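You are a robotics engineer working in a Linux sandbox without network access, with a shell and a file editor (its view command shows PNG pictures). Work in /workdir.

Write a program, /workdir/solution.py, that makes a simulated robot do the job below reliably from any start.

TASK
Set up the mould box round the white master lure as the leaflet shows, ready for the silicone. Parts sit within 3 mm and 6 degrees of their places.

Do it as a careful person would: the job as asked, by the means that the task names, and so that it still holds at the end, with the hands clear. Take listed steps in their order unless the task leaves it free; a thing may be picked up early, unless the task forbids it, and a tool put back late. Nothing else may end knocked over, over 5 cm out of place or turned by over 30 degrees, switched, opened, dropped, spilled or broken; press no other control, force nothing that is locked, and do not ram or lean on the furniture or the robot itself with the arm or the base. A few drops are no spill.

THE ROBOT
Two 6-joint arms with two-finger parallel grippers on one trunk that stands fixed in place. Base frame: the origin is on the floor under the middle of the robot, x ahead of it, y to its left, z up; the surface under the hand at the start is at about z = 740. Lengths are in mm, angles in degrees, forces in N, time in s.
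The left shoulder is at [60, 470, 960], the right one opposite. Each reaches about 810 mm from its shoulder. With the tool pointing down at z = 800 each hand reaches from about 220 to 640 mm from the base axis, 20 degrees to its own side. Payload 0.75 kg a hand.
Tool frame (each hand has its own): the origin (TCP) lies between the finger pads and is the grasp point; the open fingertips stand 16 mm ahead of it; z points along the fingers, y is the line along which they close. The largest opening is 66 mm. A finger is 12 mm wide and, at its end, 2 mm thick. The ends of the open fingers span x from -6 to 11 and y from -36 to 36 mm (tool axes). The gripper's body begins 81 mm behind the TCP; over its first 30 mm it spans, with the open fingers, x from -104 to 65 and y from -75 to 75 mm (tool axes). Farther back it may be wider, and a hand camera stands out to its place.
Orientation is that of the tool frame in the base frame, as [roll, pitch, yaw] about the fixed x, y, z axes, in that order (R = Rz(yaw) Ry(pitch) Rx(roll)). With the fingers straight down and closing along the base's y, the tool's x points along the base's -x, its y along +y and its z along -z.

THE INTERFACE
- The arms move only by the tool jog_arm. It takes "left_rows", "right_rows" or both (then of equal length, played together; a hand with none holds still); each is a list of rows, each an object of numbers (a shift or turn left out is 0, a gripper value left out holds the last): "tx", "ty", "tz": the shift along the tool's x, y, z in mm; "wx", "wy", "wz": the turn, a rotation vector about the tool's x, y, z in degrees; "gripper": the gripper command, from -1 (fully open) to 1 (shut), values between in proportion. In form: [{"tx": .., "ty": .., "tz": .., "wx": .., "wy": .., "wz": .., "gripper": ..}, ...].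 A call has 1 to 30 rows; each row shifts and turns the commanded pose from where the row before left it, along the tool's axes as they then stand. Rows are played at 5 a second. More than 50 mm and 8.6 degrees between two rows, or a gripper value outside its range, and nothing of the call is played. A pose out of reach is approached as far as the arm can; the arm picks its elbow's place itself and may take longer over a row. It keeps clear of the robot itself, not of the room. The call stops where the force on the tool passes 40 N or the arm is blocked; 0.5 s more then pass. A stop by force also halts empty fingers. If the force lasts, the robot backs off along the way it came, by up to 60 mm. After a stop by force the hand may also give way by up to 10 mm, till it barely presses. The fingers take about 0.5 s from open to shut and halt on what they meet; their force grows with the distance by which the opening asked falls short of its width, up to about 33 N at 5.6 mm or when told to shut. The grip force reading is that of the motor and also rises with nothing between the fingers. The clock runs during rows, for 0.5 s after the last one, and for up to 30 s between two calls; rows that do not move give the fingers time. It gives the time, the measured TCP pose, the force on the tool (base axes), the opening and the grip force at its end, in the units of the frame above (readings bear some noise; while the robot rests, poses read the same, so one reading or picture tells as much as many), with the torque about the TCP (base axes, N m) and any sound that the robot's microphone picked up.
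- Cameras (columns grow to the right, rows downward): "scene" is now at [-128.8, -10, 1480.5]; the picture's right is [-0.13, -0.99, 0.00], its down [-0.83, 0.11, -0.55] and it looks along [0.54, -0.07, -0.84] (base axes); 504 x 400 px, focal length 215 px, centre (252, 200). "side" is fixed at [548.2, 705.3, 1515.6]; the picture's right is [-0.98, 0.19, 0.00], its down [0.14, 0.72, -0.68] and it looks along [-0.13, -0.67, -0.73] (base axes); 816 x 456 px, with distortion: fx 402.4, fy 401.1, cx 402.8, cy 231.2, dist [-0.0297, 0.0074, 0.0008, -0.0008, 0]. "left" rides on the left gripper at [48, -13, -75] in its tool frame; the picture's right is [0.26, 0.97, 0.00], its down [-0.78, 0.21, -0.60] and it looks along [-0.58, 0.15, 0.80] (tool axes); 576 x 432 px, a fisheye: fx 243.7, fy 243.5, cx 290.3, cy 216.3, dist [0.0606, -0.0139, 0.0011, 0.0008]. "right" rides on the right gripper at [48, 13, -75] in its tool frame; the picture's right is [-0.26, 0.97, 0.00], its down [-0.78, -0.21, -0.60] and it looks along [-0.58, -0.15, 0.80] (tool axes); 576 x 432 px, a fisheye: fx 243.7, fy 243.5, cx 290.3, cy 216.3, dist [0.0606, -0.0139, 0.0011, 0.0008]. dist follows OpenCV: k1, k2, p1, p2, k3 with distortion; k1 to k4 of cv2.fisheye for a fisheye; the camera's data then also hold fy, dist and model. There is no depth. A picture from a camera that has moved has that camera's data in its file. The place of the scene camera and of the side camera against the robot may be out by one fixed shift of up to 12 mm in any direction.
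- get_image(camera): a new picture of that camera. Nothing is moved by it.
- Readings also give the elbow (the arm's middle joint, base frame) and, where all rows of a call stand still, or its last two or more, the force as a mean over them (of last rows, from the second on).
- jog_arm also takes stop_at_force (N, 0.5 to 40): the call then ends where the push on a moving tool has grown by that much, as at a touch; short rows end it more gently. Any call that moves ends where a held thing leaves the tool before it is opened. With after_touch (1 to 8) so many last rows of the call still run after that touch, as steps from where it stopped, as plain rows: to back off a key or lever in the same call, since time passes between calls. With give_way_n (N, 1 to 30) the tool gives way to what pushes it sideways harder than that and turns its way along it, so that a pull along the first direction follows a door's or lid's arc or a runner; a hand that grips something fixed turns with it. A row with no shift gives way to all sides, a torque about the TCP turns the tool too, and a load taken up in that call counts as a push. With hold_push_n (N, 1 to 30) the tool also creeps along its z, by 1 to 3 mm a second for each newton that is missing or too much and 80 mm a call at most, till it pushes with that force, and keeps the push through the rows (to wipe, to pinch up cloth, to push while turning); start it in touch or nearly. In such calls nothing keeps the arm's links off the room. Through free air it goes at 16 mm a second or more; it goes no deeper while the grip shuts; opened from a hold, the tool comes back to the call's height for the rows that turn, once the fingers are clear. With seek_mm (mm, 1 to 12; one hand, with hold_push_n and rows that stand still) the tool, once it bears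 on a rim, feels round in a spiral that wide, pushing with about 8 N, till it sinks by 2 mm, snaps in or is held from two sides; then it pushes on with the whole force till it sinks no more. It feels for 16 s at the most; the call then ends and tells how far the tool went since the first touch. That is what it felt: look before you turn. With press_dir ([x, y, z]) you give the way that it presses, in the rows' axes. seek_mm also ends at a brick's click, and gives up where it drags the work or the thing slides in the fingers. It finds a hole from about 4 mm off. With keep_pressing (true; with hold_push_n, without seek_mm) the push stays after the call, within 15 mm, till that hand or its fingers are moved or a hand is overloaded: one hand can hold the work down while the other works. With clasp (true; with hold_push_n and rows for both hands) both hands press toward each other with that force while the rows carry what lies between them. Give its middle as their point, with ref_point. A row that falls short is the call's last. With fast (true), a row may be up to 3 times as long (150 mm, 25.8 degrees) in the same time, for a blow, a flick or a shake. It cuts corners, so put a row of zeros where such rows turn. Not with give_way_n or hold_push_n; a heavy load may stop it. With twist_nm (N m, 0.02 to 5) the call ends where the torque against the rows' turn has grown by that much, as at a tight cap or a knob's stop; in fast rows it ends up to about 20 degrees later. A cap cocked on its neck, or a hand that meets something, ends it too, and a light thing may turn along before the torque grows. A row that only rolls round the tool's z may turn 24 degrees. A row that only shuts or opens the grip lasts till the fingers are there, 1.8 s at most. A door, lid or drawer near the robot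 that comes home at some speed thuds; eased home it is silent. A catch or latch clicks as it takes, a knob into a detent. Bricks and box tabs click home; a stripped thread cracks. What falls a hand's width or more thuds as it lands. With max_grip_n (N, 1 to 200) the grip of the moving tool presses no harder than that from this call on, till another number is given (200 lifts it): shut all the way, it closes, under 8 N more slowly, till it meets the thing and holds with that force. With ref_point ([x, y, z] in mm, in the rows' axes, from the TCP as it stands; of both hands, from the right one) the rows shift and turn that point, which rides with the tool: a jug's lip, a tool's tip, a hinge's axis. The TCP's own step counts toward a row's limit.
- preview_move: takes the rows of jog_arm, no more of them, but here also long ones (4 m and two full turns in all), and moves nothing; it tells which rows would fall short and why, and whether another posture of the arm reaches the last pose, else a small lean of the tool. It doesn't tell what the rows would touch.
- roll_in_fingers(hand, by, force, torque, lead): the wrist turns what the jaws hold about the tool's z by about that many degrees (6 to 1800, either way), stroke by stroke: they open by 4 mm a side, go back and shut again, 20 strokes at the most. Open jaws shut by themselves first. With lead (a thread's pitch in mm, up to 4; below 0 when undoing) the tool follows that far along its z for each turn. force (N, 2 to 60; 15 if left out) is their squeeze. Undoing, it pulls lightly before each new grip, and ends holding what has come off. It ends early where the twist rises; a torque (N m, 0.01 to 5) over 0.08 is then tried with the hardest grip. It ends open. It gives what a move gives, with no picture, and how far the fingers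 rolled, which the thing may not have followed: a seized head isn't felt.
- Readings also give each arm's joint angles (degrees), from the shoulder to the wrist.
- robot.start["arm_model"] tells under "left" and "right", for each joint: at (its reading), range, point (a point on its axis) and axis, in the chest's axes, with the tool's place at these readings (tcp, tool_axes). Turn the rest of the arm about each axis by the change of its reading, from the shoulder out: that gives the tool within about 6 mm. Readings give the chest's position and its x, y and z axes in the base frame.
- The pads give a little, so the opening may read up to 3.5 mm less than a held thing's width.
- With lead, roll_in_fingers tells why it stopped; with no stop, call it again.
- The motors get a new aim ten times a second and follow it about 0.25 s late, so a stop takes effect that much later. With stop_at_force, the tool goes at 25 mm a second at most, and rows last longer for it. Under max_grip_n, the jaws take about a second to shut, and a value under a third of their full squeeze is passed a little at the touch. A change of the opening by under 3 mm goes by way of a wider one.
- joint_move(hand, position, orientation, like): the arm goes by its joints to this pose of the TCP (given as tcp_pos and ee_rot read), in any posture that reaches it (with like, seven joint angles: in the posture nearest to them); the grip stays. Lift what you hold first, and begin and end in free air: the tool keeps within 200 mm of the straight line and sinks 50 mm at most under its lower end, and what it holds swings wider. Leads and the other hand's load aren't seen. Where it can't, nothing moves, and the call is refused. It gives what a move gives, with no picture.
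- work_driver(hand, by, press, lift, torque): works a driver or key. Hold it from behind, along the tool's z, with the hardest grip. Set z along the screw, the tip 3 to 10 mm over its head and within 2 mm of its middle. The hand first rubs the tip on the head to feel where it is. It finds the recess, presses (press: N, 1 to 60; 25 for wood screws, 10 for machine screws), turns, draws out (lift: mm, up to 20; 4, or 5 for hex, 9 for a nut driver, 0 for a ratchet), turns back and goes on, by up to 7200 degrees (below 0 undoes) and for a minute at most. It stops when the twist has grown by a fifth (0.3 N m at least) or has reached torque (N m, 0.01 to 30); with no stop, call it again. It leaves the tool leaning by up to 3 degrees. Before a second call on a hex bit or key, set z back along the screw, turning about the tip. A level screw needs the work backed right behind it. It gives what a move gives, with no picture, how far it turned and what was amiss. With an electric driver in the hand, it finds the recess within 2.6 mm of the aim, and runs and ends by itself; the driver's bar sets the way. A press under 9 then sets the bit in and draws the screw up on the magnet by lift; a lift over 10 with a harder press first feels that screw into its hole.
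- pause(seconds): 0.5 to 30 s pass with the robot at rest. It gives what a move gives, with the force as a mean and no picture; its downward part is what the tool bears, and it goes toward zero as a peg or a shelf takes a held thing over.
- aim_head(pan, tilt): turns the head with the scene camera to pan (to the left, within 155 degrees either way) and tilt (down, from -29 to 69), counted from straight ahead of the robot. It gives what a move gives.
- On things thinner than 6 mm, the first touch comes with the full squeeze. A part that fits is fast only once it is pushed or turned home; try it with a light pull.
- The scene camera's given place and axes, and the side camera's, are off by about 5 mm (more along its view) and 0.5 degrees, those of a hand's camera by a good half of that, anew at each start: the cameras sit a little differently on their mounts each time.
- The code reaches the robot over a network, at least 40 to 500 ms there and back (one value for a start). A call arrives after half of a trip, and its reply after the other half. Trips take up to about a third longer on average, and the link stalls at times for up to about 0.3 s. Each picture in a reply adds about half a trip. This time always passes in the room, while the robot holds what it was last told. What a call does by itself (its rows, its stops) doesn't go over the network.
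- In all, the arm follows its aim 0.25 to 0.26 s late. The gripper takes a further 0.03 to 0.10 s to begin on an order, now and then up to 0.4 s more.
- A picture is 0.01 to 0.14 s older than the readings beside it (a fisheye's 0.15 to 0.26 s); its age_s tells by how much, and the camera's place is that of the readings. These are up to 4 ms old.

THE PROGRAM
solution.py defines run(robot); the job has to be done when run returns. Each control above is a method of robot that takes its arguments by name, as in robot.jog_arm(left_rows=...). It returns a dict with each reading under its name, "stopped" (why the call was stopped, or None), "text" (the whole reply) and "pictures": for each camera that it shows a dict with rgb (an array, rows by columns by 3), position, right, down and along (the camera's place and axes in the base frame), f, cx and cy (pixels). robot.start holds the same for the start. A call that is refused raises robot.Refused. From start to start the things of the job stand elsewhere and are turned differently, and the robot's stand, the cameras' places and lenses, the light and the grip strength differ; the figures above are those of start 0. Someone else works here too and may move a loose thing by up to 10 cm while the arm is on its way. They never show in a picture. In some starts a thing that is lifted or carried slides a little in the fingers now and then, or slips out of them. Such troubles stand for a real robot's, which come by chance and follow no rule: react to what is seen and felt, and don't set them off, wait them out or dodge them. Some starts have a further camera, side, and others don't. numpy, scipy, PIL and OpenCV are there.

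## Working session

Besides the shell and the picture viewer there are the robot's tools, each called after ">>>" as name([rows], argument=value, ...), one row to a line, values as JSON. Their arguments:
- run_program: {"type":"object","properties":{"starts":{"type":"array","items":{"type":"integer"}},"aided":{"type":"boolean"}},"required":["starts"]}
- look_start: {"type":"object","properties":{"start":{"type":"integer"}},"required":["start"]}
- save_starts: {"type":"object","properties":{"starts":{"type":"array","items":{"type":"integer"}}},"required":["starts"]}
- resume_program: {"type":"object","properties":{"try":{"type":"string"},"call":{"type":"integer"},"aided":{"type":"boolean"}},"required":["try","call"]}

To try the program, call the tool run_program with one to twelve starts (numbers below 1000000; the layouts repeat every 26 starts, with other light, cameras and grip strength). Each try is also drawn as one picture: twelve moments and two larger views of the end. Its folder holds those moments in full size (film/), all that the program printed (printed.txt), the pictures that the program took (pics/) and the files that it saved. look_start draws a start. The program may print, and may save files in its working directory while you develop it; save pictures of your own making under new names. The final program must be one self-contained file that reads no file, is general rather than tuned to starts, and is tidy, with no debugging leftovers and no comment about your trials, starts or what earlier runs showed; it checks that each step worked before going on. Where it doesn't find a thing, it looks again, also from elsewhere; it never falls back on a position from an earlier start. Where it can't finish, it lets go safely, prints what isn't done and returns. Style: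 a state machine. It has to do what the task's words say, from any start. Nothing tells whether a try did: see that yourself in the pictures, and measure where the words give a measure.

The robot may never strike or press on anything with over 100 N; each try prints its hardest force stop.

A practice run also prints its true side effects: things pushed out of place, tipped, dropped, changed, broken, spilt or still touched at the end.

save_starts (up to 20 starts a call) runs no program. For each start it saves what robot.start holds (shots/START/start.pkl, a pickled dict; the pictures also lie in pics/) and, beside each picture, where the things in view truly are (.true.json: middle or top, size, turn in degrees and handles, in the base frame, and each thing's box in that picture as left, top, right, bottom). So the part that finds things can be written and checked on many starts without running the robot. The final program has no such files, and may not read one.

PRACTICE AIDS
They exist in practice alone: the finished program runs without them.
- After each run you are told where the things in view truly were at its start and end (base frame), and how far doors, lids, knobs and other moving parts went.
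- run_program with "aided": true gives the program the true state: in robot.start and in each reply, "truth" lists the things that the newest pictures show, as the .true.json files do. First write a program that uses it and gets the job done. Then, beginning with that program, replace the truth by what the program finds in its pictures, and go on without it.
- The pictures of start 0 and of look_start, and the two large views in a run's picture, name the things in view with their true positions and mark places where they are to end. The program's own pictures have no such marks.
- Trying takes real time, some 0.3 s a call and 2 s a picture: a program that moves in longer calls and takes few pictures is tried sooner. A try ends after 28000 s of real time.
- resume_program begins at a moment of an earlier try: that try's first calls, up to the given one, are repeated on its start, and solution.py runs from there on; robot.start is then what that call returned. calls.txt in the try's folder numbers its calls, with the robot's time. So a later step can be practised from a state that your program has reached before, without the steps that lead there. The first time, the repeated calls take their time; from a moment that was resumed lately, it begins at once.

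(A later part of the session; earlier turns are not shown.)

```bash
cd /workdir; cat parts/50_arm.py parts/90_dev.py; cat tmp/ed.py
```

```text
# ---------------------------------------------------------------- one arm

ROW_KEYS = ('tx', 'ty', 'tz', 'wx', 'wy', 'wz')
SAG, SAG_PER_LOAD = np.array([0, .1, .27, 0, 0, 0]), np.array([0, .18, 0, 0, 0, 0])
FRICTION, FRICTION_PER_LOAD = np.array([.17, .3, .33, .18, .14, .15]), np.array([0, .13, 0, 0, 0, 0])
BACK_OFF = np.array([.25, .45, .5, .4, .4, .4])
HIGHEST_AIMS, LEAST_ELBOW = np.array([180, 69.8, 180, 180, 180, 180]), 15
FULLY_OPEN, FULL_FORCE = 66., 200


class Setback(Exception):
    """A step did not go as it should."""


def grip_command(opening):
    return float(np.clip(1 - 2 * opening / FULLY_OPEN, -1, 1))


def within_reach(q):
    return q[1] < HIGHEST_AIMS[1] + .8 and q[2] > LEAST_ELBOW


def tool_jacobian(hand, q, point):
    """How a point riding on the tool (mm) and the tool's turn (degrees) follow the joints."""
    _, axes, points = links(hand, q)
    return np.vstack([np.radians(np.cross(axes, point - points)).T, axes.T])


class Arm:
    """An arm with its calibration, its hand camera and the allowance for its joints' friction."""

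    def __init__(self, robot, hand):
        self.robot, self.hand = robot, hand
        self.errors = np.zeros(15)
        self.read(robot.start)
        self.aim, self.sense, self.refused = self.joints.copy(), np.zeros(6), []
        self.sag, self.friction = SAG.copy(), FRICTION.copy()
        self.lens = View(robot.start['pictures'][hand])
        tool = forward(hand, self.joints)
        self.told_mount = pose(tool[:3, :3].T @ self.lens.pose[:3, :3], CAMERA_AT * (1, HANDS[hand], 1))
        self.told_shift = self.lens.eye - (tool @ self.told_mount)[:3, 3]
        self.home = inverse(hand, pose(ry(5) @ DOWN, (300, -470 * HANDS[hand], 960)))
        self.mount, self.tint = self.told_mount.copy(), np.zeros(3)
        self.part, self.width, self.hold, self.gripped = None, 0., None, None

    def read(self, reply):
        """Joint angles that agree best with both the joint and the pose readings."""
        hand = self.hand
        q = np.delete(np.array(reply[hand + '_joint angles'], float), 2)
        T, told = forward(hand, q), Rotation.from_euler('xyz', reply[hand + '_ee_rot'], degrees=True).as_matrix()
        miss = np.r_[reply[hand + '_tcp_pos'] - T[:3, 3], rotvec(told @ T[:3, :3].T)]
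        J = tool_jacobian(hand, q, T[:3, 3])
        self.joints = q + np.linalg.solve(J.T @ J + np.eye(6), J.T @ miss)
        self.opening, self.reply = reply[hand + '_opening'], reply

    def ends(self, errors):
        """The errors of the shoulder's place and of the tool's, as poses before and after the joints."""
        base = shift(shoulder(self.hand))
        return base @ step(errors[6:12]) @ inv(base), shift(errors[12:])

    def tool_at(self, q, errors=None):
        errors = self.errors if errors is None else errors
        before, after = self.ends(errors)
        return before @ forward(self.hand, q + errors[:6]) @ after

    def joints_for(self, T):
        before, after = self.ends(self.errors)
        return inverse(self.hand, inv(before) @ T @ inv(after)) - self.errors[:6]

    @property
    def tool(self):
        return self.tool_at(self.joints)

    @property
    def holding(self):
        return bool(self.part) and self.opening > max(self.width - 8, 1.5)

    def things(self):
        """Shape and pose of the hand and of what it holds."""
        tool = self.tool
        return [(HAND_BODY, tool), *finger_poses(tool, self.opening)] + ([(self.part.kind.shape, tool @ self.hold)] if self.part else [])

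    def look(self):
        view = View(self.robot.get_image(camera=self.hand)['pictures'][self.hand])
        q = inverse(self.hand, shift(-self.told_shift) @ view.pose @ inv(self.told_mount))
        self.joints = self.joints if np.abs(q - self.joints).max() > 3 else q
        view.arm, view.joints, view.opening = self, self.joints, self.opening
        return self.place_view(view)

    def place_view(self, view):
        view.mount, view.pose = self.mount, self.tool_at(view.joints) @ self.mount
        return view

    def imagine(self, tool):
        """A view that tells what the camera would take in with the open hand at that pose."""
        view = copy.copy(self.lens)
        view.arm, view.opening, view.mount, view.pose = self, FULLY_OPEN, self.mount, tool @ self.mount
        return view

    def play(self, aims, opening=None, **options):
        """Leads the joints' aims through the list; returns False if the robot broke the move off."""
        rows, q = [], self.aim
        for goal in np.minimum(aims, HIGHEST_AIMS):
            for count in itertools.count(1):
                tools = [forward(self.hand, q + (goal - q) * i / count) for i in range(count + 1)]
                steps = np.array([gap(a, b) for a, b in zip(tools, tools[1:])])
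                if max(norm(steps[:, :3], axis=1).max() / 40, norm(steps[:, 3:], axis=1).max() / 8,
                       np.abs(goal - q).max() / count / 9) < 1:
                    break
            rows += [dict(zip(ROW_KEYS, s.round(6).tolist())) for s in steps]
            q = goal
        if opening is not None:
            rows[0]['gripper'] = grip_command(opening)
        for first in range(0, len(rows), 30):
            reply = self.robot.jog_arm(**{self.hand + '_rows': rows[first:first + 30]}, **options)
            self.read(reply)
            if reply['stopped'] or 'short by' in reply['text']:
                self.aim, self.sense = self.joints.copy(), np.zeros(6)
                self.refused += [q] * (not reply['stopped'])
                return False
        self.aim = q
        return True

    def lag(self, q, sense):
        """How far the joints come to rest from their aims after moving in the given senses."""
        load = gravity_load(self.hand, q)[1]
        return self.sag + SAG_PER_LOAD * load - sense * (self.friction + FRICTION_PER_LOAD * load)

    def learn(self, miss):
        """Moves down teach the sag of all joints, moves up the shoulder's friction."""
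        miss = np.clip(miss, -.8, .8)
        lesson = miss * (.25 + .6 * miss ** 2 / (miss ** 2 + .12))
        if self.sense[1] < 0:
            lesson = lesson * np.eye(6)[1] / 2
            self.friction = np.clip(self.friction + lesson, FRICTION - .7, FRICTION + .7)
        self.sag = np.clip(self.sag + lesson, SAG - 1.2, SAG + 1.2)

    def follow(self, waypoints, rest=1, free=True, **options):
        """Takes the joints themselves through the waypoints, aiming past each by its friction."""
        if not within_reach(waypoints[-1]):
            raise Setback('the place is out of reach')
        q, sense, aims = self.joints, self.sense, []
        moving = np.abs(np.array(waypoints) - q).max(0) > .07
        for goal in waypoints:
            turned = np.where(np.abs(goal - q) > .02, np.sign(goal - q), sense) * moving
            if np.abs(self.lag(q, turned) - self.lag(q, sense)).max() > .5:
                aims.append(q - self.lag(q, turned * .85))
            aims.append(goal - self.lag(goal, turned))
            q, sense = goal, turned
        done = self.play(aims + aims[-1:] * rest, **options)
        if done:
            self.sense = sense
            self.learn(free * moving * (aims[-1] < HIGHEST_AIMS) * (self.joints - q))
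        return done

    def poise(self, tool, **options):
        """Comes to rest at a pose with each joint last turning as it will on the way down from there."""
        goal = self.joints_for(tool)
        back = goal - np.where(self.joints_for(shift(0, 0, -5) @ tool) - goal < -.02, -1, 1) * BACK_OFF
        return self.follow([back, back, goal], **options)

    def slide(self, tool, **options):
        """Takes the tool straight to a pose."""
        start = self.tool
        way = gap(start, tool)
        count = 1 + int(max(norm(way[:3]) / 12, norm(way[3:]) / 6))
        return self.follow([self.joints_for(start @ step(way * (i + 1) / count)) for i in range(count)], **options)

    def grip(self, opening, force=FULL_FORCE):
        if abs(opening - self.opening) > 1.5:
            self.play([self.aim] * 3, opening, max_grip_n=force)

    def settle(self, q):
        """Goes by the joints to a posture, after which the aim is known again."""
        T = forward(self.hand, q)
        self.read(self.robot.joint_move(hand=self.hand, position=T[:3, 3].tolist(), like=np.insert(q, 2, 0).tolist(),
                                        orientation=Rotation.from_matrix(T[:3, :3]).as_euler('xyz', degrees=True).tolist()))
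        self.aim, self.sense = q.copy(), np.zeros(6)




# ================================================================ DEV ONLY
import resource, pickle, time, os, sys, traceback
np.set_printoptions(suppress=True, linewidth=220, precision=1, floatmode='fixed')
DEV = dict(limit=1500, skip=())
_LOG, _EV, _S = open('log.txt', 'w', buffering=1), [], dict(clock=0, truth=[], calls=0, pics=0, job=None, t0=time.time())
_NAMES = {'parting bed': 'bed', 'master lure': 'lure', 'sprue wedge': 'wedge', 'brass key peg': 'peg', 'grooved corner post': 'post',
          'long mould wall': 'long wall', 'short mould wall': 'short wall', 'mould plate': 'plate'}
_SH = {id(k.shape): n for n, k in KINDS.items()} | {id(s): n for n, s in LANDMARKS.items()} | {id(ROOM): 'room', id(LEAFLET): 'leaflet'}
def _note(*a): print('%6.1f c%d' % (_S['clock'], _S['calls']), *a, file=_LOG)
class _Stop(Exception): pass
class _Proxy:
    def __init__(s, r): s.r, s.start, s.Refused = r, r.start, r.Refused
    def __getattr__(s, n):
        def call(**k):
            if _S['clock'] > DEV['limit']: raise _Stop()
            r = getattr(s.r, n)(**k); _S['calls'] += 1; _S['clock'] = r.get('clock', _S['clock']); _S['truth'] = r.get('truth') or _S['truth']
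            if n == 'get_image': _S['pics'] += 1
            if r.get('stopped') or 'seek_mm' in k or 'short by' in r['text'] or 'heard' in r['text'] or 'sound' in r['text']:
                _note('   !', n, r.get('stopped'), ' / '.join(l for l in r['text'].split('\n') if not l.startswith(('left_', 'right_', 'chest', 'head', 'clock', 'truth')))[:420])
            _EV.append(('call', _S['calls'], n, {a: b for a, b in k.items() if 'rows' not in a}, {a: b for a, b in r.items() if a not in ('pictures', 'text', 'truth')}))
            return r
        return call
def _true(name, T):
    c = [t for t in _S['truth'] if _NAMES.get(t['name']) == name]
    return min(c, key=lambda t: norm(T[:3, 3] - t['centre'])) if c else None
def _rel(name, T):
    """truth of a part against its seat, in the true plate's frame"""
    t, p, P = _true(name, T), _true('plate', T), _S['job'].scene.fixtures['plate'][1]
    if not t or not p: return 'T?'
    return 'TRUE %s t%d' % (np.array(t['centre']) - p['centre'] - (T[:3, 3] - P[:3, 3]), t['tilt'])
_look = Arm.look
def _look2(s):
    v = _look(s); v.n = _S['pics']; v.call = _S['calls']
    _EV.append(('view', v.n, s.hand, v.joints, v.opening, v.pose.copy(), s.mount, s.tint, cv2.imencode('.jpg', v.rgb, [1, 96])[1], (v.focal, v.centre, v.dist), _S['truth'])); return v
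Arm.look = _look2
_locate = locate
def locate(shape, T, views, spread, blockers=(), tries=1):
    m = _locate(shape, T, views, spread, blockers, tries)
    if len(views) == 1 and hasattr(views[0], 'n'): name = 'assembly' if shape is _S.get('assembly') else _SH.get(id(shape)); _EV.append(('match', views[0].n, name, T, m.pose, m.score, m.count, views[0].pose.copy(), spread)); _S['m', name] = m
    return m
def _wrap(name, after):
    f = getattr(Job, name)
    def g(s, *a, **k):
        _S['job'] = s
        try: r = f(s, *a, **k)
        except Setback as e:
            if name.upper() in State.__members__: _note(name.upper(), 'SETBACK', e, 'p%d' % _S['pics'])
            raise
        after(s, r); return r
    setattr(Job, name, g)
def _sc(n): m = _S.get(('m', n)); return '%.2f/%d' % (m.score, m.count) if m else '-'
def _survey(s, r):
    _note('SURVEY', 'p%d' % _S['pics'], len(s.calibration.sightings), 'sightings', s.calibration.values[:30], 'real %.0f' % (time.time() - _S['t0']), os.cpu_count())
    for n, (_, T) in s.scene.fixtures.items(): _note('  ', n, T[:3, 3], '%.1f' % heading(T[:, 0]))
    _note('  ', *['%s %s t%.0f;' % (p.kind.name, p.pose[:3, 3].round().astype(int), angle(p.pose[:3, 2], Z)) for p in s.scene.parts])
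    _EV.append(('scene', {n: T for n, (_, T) in s.scene.fixtures.items()}, [(p.kind.name, p.pose) for p in s.scene.parts], s.calibration.values))
    s.scene.steps = [st for st in s.scene.steps if st[0].kind.name not in DEV['skip']]
def _stop(x): return '%s tilt%.0f%s o%.0f%s' % (x.arm.hand[0], angle(x.tool[:3, 2], -Z) * np.sign(-x.tool[2, 0]), ' SKEW%s' % x.askew[3:] if x.askew.any() else '', x.opening, apply(x.grip, TIP).round().astype(int))
def _choose(s, r):
    if r is State.APPROACH: _note('CHOOSE', s.part.kind.name, s.part.pose[:3, 3], '->', s.place and s.place.poses[0][:2, 3], _stop(s.take), 'SPOT %s' % s.spot[:3, 3] if s.spot is not None else '', 'PASS' * s.passed, 'cpu %.0f' % time.process_time())
def _hold(s): return gap(shift(TIP), s.arm.hold @ s.take.grip @ shift(TIP))
def _approach(s, r):
    t = _true(s.part.kind.name, s.part.pose); _note('APPROACH', r.name, 'p%d' % _S['pics'], _sc(s.part.kind.name), s.part.pose[:3, 3], t and t['centre'])
_wrap('survey', _survey); _wrap('choose', _choose); _wrap('approach', _approach)
_fit_hold = Job.fit_hold
def _fit_hold2(s, view, hold, sigmas, tries=2):
    m = _fit_hold(s, view, hold, sigmas, tries)
    if sigmas[:2] == (1, .5): _S['firm'], _S['slid'] = '%.2f/%d' % (m.score, m.count), ''
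    else: _S['slid'] = _S.get('slid', '') + '%.2f,' % m.score
    return m
Job.fit_hold = _fit_hold2
_check_hold = Job.check_hold
def _check_hold2(s, view):
    g = s.arm.gripped; _check_hold(s, view)
    _S['hold'] = 'hold %s %s %s%s o%.1f' % (_hold(s), _S['firm'], _S['slid'], ' SLID' * (g is not s.arm.gripped), s.arm.opening)
    if sys._getframe(1).f_code.co_name in ('sink', 'hand_over', 'set_down'): _note('    look p%d' % _S['pics'], _S['hold'], *([_now(s)] if sys._getframe(1).f_code.co_name == 'sink' else []))
Job.check_hold = _check_hold2
_wrap('grasp', lambda s, r: _note('GRASP', 'p%d' % _S['pics'], _S['hold'], 'F', s.arm.reply[s.arm.hand + '_grasp_force']))
def _seat(s): return s.scene.base_of(s.place) @ s.seat_pose
def _now(s): return '%s %s' % (gap(s.drift @ _seat(s), s.arm.tool @ s.arm.hold), _rel(s.part.kind.name, _seat(s)))
_wrap('hover', lambda s, r: _note('    hover', -s.offset(s.drift @ _seat(s))))
_wrap('sink', lambda s, r: _note('    sink ', -s.offset(s.drift @ _seat(s)), 'F', s.arm.reply[s.arm.hand + '_wrist_force']))
_wrap('observe_seat', lambda s, r: _note('  obs p%d' % _S['pics'], -s.offset(r), _sc('assembly'), _S['hold'], _rel(s.part.kind.name, _seat(s))))
for _n in ('search', 'seat', 'set_down', 'inspect', 'recover', 'finish', 'hand_over', 'align', 'examine'): _wrap(_n, lambda s, r, n=_n: n == 'seat' or _note(n.upper(), r and r.name, 'p%d' % _S['pics']))
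_wrap('carry', lambda s, r: r is State.SEAT or _note('CARRY', r.name, _stop(s.leave), s.leave.pose[:3, 3], _stop(s.take) if r is State.HAND_OVER else ''))
_wrap('check', lambda s, r: _note('CHECK', s.part.kind.name, r.name, 'p%d' % _S['pics'], _sc(s.part.kind.name), _rel(s.part.kind.name, s.part.pose)))
_assembly = Scene.assembly
def _assembly2(s):
    shape, parts = _assembly(s); _S['assembly'] = shape; return shape, parts
Scene.assembly = _assembly2
_judge = Job.judge
def _judge2(s, part, views):
    m, ok = _judge(s, part, views); off = misfit(part.kind, m.pose, part.pose)
    if not ok or sys._getframe(1).f_code.co_name == 'check': _note('  judge', part.kind.name, ok, '%.2f/%d' % (m.score, m.count), -off, np.array(foot_moves(part.kind, part.pose, off)), _sc('assembly'), _rel(part.kind.name, part.pose))
    return m, ok
Job.judge = _judge2
_slide = Job.slide
def _slide2(s, tool, **k):
    _slide(s, tool, **k); who = sys._getframe(1).f_code.co_name
    if who in ('tuck_in', 'feed_in'): _note('    ' + who[:4], gap(s.drift @ _seat(s), s.arm.tool @ s.arm.hold), 'F', s.arm.reply[s.arm.hand + '_wrist_force'], 'o', s.arm.opening, s.arm.reply[s.arm.hand + '_grasp_force'])
Job.slide = _slide2
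_follow = Arm.follow
def _follow2(s, waypoints, rest=1, free=True, **k):
    q0, sag, fr, s0 = s.joints, s.sag, s.friction, s.sense; r = _follow(s, waypoints, rest, free, **k)
    _EV.append(('follow', _S['calls'], s.hand, q0, waypoints[-1], s.aim, s.joints, s0, s.sense, sag, fr, free, r, sys._getframe(1).f_code.co_name)); return r
Arm.follow = _follow2
_ce = chamfer_evidence
def chamfer_evidence(T, view):
    e = _ce(T, view); _note('    chamfer p%d %.2f' % (view.n, e), 'a%.0f d%.0f' % (angle(view.eye - T[:3, 3], Z), norm(view.eye - T[:3, 3])), _rel('peg', T)); return e
def run(robot):
    try: Job(_Proxy(robot)).run()
    except _Stop: _note('TIME UP')
    except Exception: _note(traceback.format_exc()); print(traceback.format_exc()[-150:])
    finally:
        pickle.dump(_EV, open('ev.pkl', 'wb')); j = _S['job']
        print('placed', sum(p.part is not None for p in j.scene.places), 'clock', _S['clock'], 'real %.0f cpu %.0f' % (time.time() - _S['t0'], time.process_time()), 'pics', _S['pics'], 'MB', resource.getrusage(0).ru_maxrss // 1024)
def sub(f,a,b):
    f='/workdir/parts/'+f; s=open(f).read(); assert s.count(a)==1,(f,a,s.count(a)); open(f,'w').write(s.replace(a,b))
def between(f,a,b,new):
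    f='/workdir/parts/'+f; s=open(f).read(); i=s.index(a); j=s.index(b,i) if b else len(s); open(f,'w').write(s[:i]+new+s[j:])
```

```bash
cd /workdir; cat parts/10_math.py parts/20_shapes.py
```

```text
import collections
import copy
import enum
import itertools

import cv2
import numpy as np
from scipy.ndimage import gaussian_filter1d
from scipy.optimize import linear_sum_assignment
from scipy.spatial import ConvexHull
from scipy.spatial.distance import cdist
from scipy.spatial.transform import Rotation

cv2.setNumThreads(1)
RNG = np.random.default_rng(0)

# ---------------------------------------------------------------- poses (mm, degrees)

X, Y, Z = np.eye(3)
FLAT = np.array([1, 1, 0, 0, 0, 1])
norm = np.linalg.norm


def unit(v):
    return v / (norm(v, axis=-1, keepdims=True) + 1e-12)


def rot(w):
    return cv2.Rodrigues(np.radians(np.asarray(w, float)))[0]


def rx(a):
    return rot(X * a)


def ry(a):
    return rot(Y * a)


def rz(a):
    return rot(Z * a)


def rotvec(R):
    return np.degrees(Rotation.from_matrix(R).as_rotvec())


def pose(R=None, p=(0, 0, 0)):
    T = np.eye(4)
    if R is not None:
        T[:3, :3] = R
    T[:3, 3] = p
    return T


def shift(*p):
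    return pose(None, np.hstack(p))


def inv(T):
    return pose(T[:3, :3].T, -T[:3, :3].T @ T[:3, 3])


def apply(T, points):
    return np.asarray(points, float) @ T[:3, :3].T + T[:3, 3]


def step(d):
    """The pose that shifts by d[:3] and turns by d[3:]."""
    return pose(rot(d[3:]), d[:3])


def gap(A, B):
    """The step that leads from pose A to pose B, in A's axes."""
    D = inv(A) @ B
    return np.r_[D[:3, 3], rotvec(D[:3, :3])]


def nudge(T, d):
    """T shifted and turned about its own origin, along the base's axes."""
    return pose(rot(d[3:]) @ T[:3, :3], T[:3, 3] + d[:3])


def heading(v):
    return np.degrees(np.arctan2(v[1], v[0]))


def angle(a, b):
    return np.degrees(np.arccos(np.clip(unit(a) @ unit(b), -1, 1)))


def wrap(a):
    return (a + 180.) % 360. - 180.


def ramp(x, low, high):
    return np.clip((x - low) / (high - low), 0, 1)


def turn_onto(a, b):
    """The least rotation that takes direction a to direction b."""
    return rot(unit(np.cross(a, b)) * angle(a, b))


# ---------------------------------------------------------------- the arms' kinematics

HANDS = {'left': -1, 'right': 1}
DOWN = np.diag([-1., 1, -1])
UPPER_ARM, ELBOW_BEND, FOREARM, WRIST_TO_TCP = 305.85, 11.225, 300., 199.75


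def shoulder(hand):
    return np.array([60., -470. * HANDS[hand], 960.])


def links(hand, q):
    """The tool's pose, each joint's axis, and a point on each axis."""
    s, base = HANDS[hand], shoulder(hand)
    waist = rz(s * q[0])
    fore = waist @ ry(q[1] + q[2])
    rolled = fore @ rz(s * q[3])
    R = rolled @ ry(q[4]) @ rz(s * q[5])
    elbow = base + waist @ ry(q[1] + ELBOW_BEND)[:, 2] * UPPER_ARM
    wrist = elbow + fore[:, 2] * FOREARM
    axes = np.array([s * Z, waist[:, 1], waist[:, 1], s * fore[:, 2], rolled[:, 1], s * R[:, 2]])
    return pose(R, wrist + R[:, 2] * WRIST_TO_TCP), axes, np.array([base, base, elbow, wrist, wrist, wrist])


def forward(hand, q):
    return links(hand, q)[0]


def inverse(hand, T):
    """Joint angles for one tool pose or a stack of them; the elbow is straight where a pose is out of reach."""
    s = HANDS[hand]
    w = T[..., :3, 3] - T[..., :3, 2] * WRIST_TO_TCP - shoulder(hand)
    c = np.clip(((w * w).sum(-1) - UPPER_ARM ** 2 - FOREARM ** 2) / (2 * UPPER_ARM * FOREARM), -1, 1)
    bend, waist = np.arccos(c), np.arctan2(w[..., 1], w[..., 0])
    lean = (np.arctan2(np.hypot(w[..., 0], w[..., 1]), w[..., 2])
            - np.arctan2(FOREARM * np.sin(bend), UPPER_ARM + FOREARM * c))
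    across = np.stack([-np.sin(waist), np.cos(waist), 0 * waist], -1)
    fore = np.stack([np.cos(waist) * np.sin(lean + bend), np.sin(waist) * np.sin(lean + bend), np.cos(lean + bend)], -1)
    M = np.stack([np.cross(across, fore), across, fore], -2) @ T[..., :3, :3]
    q = np.stack([s * waist, lean, bend, s * np.arctan2(M[..., 1, 2], M[..., 0, 2]),
                  np.arccos(np.clip(M[..., 2, 2], -1, 1)), s * np.arctan2(M[..., 2, 1], -M[..., 2, 0])], -1)
    return np.degrees(q) + (0, -ELBOW_BEND, ELBOW_BEND, 0, 0, 0)


def strain(q, slack=0.):
    """How awkward postures are; infinite beyond the joints' ranges, at full stretch or with a straight wrist."""
    waist, lean, elbow, roll, pitch, spin = np.moveaxis(q, -1, 0)
    fold = 110 + 8 * np.cos(np.radians(spin))
    room = np.min([115 - np.abs(waist), 68.8 - lean, elbow - 23, 150 - elbow, 125 - np.abs(roll), pitch - 18, fold - pitch,
                   166 - np.abs(spin)], 0)
    cost = (np.maximum([(48 - elbow) / 18, (40 - pitch) / 18, (lean - 64) / 3], 0) ** 2).sum(0) + .3 * (spin / 170) ** 4
    return np.where(room + slack > 0, cost, np.inf)


def gravity_load(hand, q):
    """The torque (N m) that the arm's own weight puts on each joint."""
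    T, axes, points = links(hand, q)
    masses = ((1, .8, .3 * points[1] + .7 * points[2]), (2, .75, .4 * points[2] + .6 * points[3]),
              (5, .75, apply(T, (-20, 0, -100))))
    load = np.zeros(6)
    for last, mass, at in masses:
        load[:last + 1] += (np.cross(at - points, -9.81e-3 * mass * Z) * axes).sum(1)[:last + 1]
    return load


# ---------------------------------------------------------------- shapes

class Solid:
    """A convex piece of a shape."""

    def __init__(self, points):
        hull = ConvexHull(np.asarray(points, float))
        self.planes = np.unique(hull.equations.round(4), axis=0)
        self.points = hull.points[hull.vertices]
        self.middle = (self.points.min(0) + self.points.max(0)) / 2
        self.radius = norm(self.points - self.middle, axis=1).max()

    def distance(self, points):
        return (points @ self.planes[:, :3].T + self.planes[:, 3]).max(-1)

    def hides(self, eye, points, grow=0.):
        """Which of the points lie behind this solid as seen from the eye."""
        hidden = np.zeros(len(points), bool)
        near = norm(np.cross(unit(points - eye), self.middle - eye), axis=1) < self.radius + 3 * abs(grow)
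        if near.any():
            a = self.planes[:, :3] @ eye + self.planes[:, 3] - grow
            b = points[near] @ self.planes[:, :3].T + self.planes[:, 3] - grow
            t = a / (a - b + 1e-12)
            enter = np.where(a > 0, np.where(b < 0, t, 9), 0).max(1)
            hidden[near] = enter < np.where((a <= 0) & (b > 0), t, 1).min(1)
        return hidden


def block(xs, ys, zs):
    return Solid(list(itertools.product(xs, ys, zs)))


def rectangle(x, y, at=(0, 0)):
    return np.array([(x, -y), (x, y), (-x, y), (-x, -y)], float) + at


def circle(radius, at=(0, 0), count=16):
    a = np.arange(count) * 2 * np.pi / count
    return radius * np.c_[np.cos(a), np.sin(a)] + at


def crease(a, b, face, other, spacing=2.5):
    """Samples along an edge: point, direction and the normals of the faces that meet there."""
    a, b = np.asarray(a, float), np.asarray(b, float)
    count = max(1, int(round(norm(b - a) / spacing)))
    along = (np.arange(count)[:, None] + .5) / count
    return np.hstack([a + along * (b - a), np.tile(np.r_[unit(b - a), face, other], (count, 1))])


def rim(outline, z, face=Z, spacing=2.5):
    """The creases round an anticlockwise outline; a clockwise one is the rim of a hole."""
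    ends = np.c_[outline, np.full(len(outline), z)]
    return np.vstack([crease(a, b, face, unit(np.cross(b - a, Z)), spacing) for a, b in zip(ends, np.roll(ends, -1, 0))])


def prism(outline, low, high, spacing=2.5, upright_spacing=2.5):
    outline = np.asarray(outline, float)
    sides = unit(np.cross(np.c_[np.roll(outline, -1, 0) - outline, np.zeros(len(outline))], Z))
    upright = [crease((*p, low), (*p, high), a, b, upright_spacing)
               for p, a, b in zip(outline, sides, np.roll(sides, 1, 0)) if np.cross(b, a)[2] > .5]
    return np.vstack([rim(outline, high, Z, spacing), rim(outline, low, -Z, spacing), *upright])


def rounded(creases, by):
    """The creases drawn in as far as rounded edges seem to be."""
    face, other = creases[:, 6:9], creases[:, 9:]
    return np.hstack([creases[:, :3] - by * (face + other) / (1 + (face * other).sum(1, keepdims=True)), creases[:, 3:]])


def apply_to_creases(T, creases):
    return np.hstack([apply(T, creases[:, :3]), (creases[:, 3:].reshape(-1, 3) @ T[:3, :3].T).reshape(-1, 9)])


def polyhedron(points, spacing=1.5):
    """The creases of the convex body round the points."""
    hull = ConvexHull(points)
    faces = hull.equations[:, :3]
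    return np.vstack([crease(*hull.points[np.delete(hull.simplices[i], k)], faces[i], faces[j], spacing)
                      for i, around in enumerate(hull.neighbors) for k, j in enumerate(around)
                      if i < j and faces[i] @ faces[j] < .9999])


def skin_of(rings):
    """Pairs of neighbouring points, each with its normal, on the smooth body through a stack of closed rings."""
    normals = unit(np.cross(np.roll(rings, -1, 1) - np.roll(rings, 1, 1), np.gradient(rings, axis=0)))
    grid = np.dstack([rings, normals])
    return np.vstack([np.dstack([grid, np.roll(grid, 1, 1)]).reshape(-1, 12),
                      np.dstack([grid[1:, ::4], grid[:-1, ::4]]).reshape(-1, 12)])


class Shape:
    """What a thing looks like and the room it takes: creases, a smooth skin, convex solids and a berth to be left round them."""

    def __init__(self, solids, creases=(), skin=(), berth=0.):
        self.solids, self.berth = solids, berth
        self.creases = np.vstack([np.zeros((0, 12)), *creases])
        self.skin = np.vstack([np.zeros((0, 12)), *skin])
        self.corners = np.vstack([s.points for s in solids])
        self.radius = norm(self.corners, axis=1).max()

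    def hides(self, eye, points, grow=0.):
        return np.any([s.hides(eye, points, grow) for s in self.solids], 0)

    def outline(self, eye):
        """Points and directions of the edges seen from the eye, and which of them border the background."""
        c = self.creases
        sight = unit(eye - c[:, :3])
        front = np.c_[(sight * c[:, 6:9]).sum(1), (sight * c[:, 9:]).sum(1)]
        sharp = (c[:, 6:9] * c[:, 9:]).sum(1) < .6
        seen = (front.max(1) > .02) & (sharp | (front.min(1) < 0) | (c[:, 6:9] == c[:, 9:]).all(1))
        a, b = (((eye - self.skin[:, i:i + 3]) * self.skin[:, i + 3:i + 6]).sum(1) for i in (0, 6))
        grazed = a * b < 0
        share = (a[grazed] / (a - b)[grazed])[:, None]
        contour = self.skin[grazed, :6] * (1 - share) + self.skin[grazed, 6:] * share
        points = np.vstack([c[seen, :3], contour[:, :3]])
        outward = np.vstack([c[seen, 6:9] + c[seen, 9:], contour[:, 3:]])
        along = np.vstack([c[seen, 3:6], unit(np.cross(eye - contour[:, :3], contour[:, 3:]))])
        along[(np.cross(along, points - eye) * outward).sum(1) < 0] *= -1
        border = np.r_[front[seen].min(1) < 0, np.ones(grazed.sum(), bool)]
        clear = ~self.hides(eye, points, -.5)
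        return points[clear], along[clear], border[clear]


def finger_solids(side):
    """One finger, with the inner face of its tip at y = 0."""
    blade = [(-1.2, 0, 16), (9, 0, 16), (-1.2, 1.5, 16), (9.4, 1.5, 16),
             (-27, 7, -57.5), (20, 5.4, -39.5), (21, 24.5, -41.5), (-8, 28, -59.5), (20, 7.5, -59.5)]
    knuckle = [(x, y, z) for x, z in circle(10.5, (17.5, -51), 12) for y in (7, 28.5)]
    root = list(itertools.product((-22, 19.5), (7.3, 29), (-57.5, -82)))
    return [Solid(np.array(points) * (1, side, 1)) for points in (blade, knuckle, root)]


FINGERS = {side: Shape(finger_solids(side)) for side in (1, -1)}
TIP, CAMERA_AT = np.array([4., 0, 16]), np.array([48.2, 12.8, -74.5])
HAND_BODY = Shape([block((-32, 32), (-78, 78), (-112, -80)), block((-106, 0), (-26, 26), (-140, -90)),
                   block((-46, 46), (-46, 46), (-300, -100)), block((32, 68), (-31, 31), (-106, -70))])


def at_tip(d):
    """A step about the point between the fingertips, in the tool's axes."""
    return shift(TIP) @ step(d) @ shift(-TIP)


def finger_poses(tool, opening):
    return [(FINGERS[side], tool @ shift(0, side * opening / 2, 0)) for side in (1, -1)]


def finger_outline(opening):
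    """The finger edges that stand out against the background in the hand's own camera."""
    lines = []
    for side in (1, -1):
        edges = [((-2.94, .52, 10.5), (-24.7, 6.48, -51.5)), ((9.83, 1.55, 12.5), (16.85, 16.64, -22.5))]
        lines += [crease(*((np.array(e) + (0, opening / 2, 0)) * (1, side, 1)), X, X, 1.5) for e in edges]
    return Shape([block((0, 1), (0, 1), (90, 91))], lines)
```

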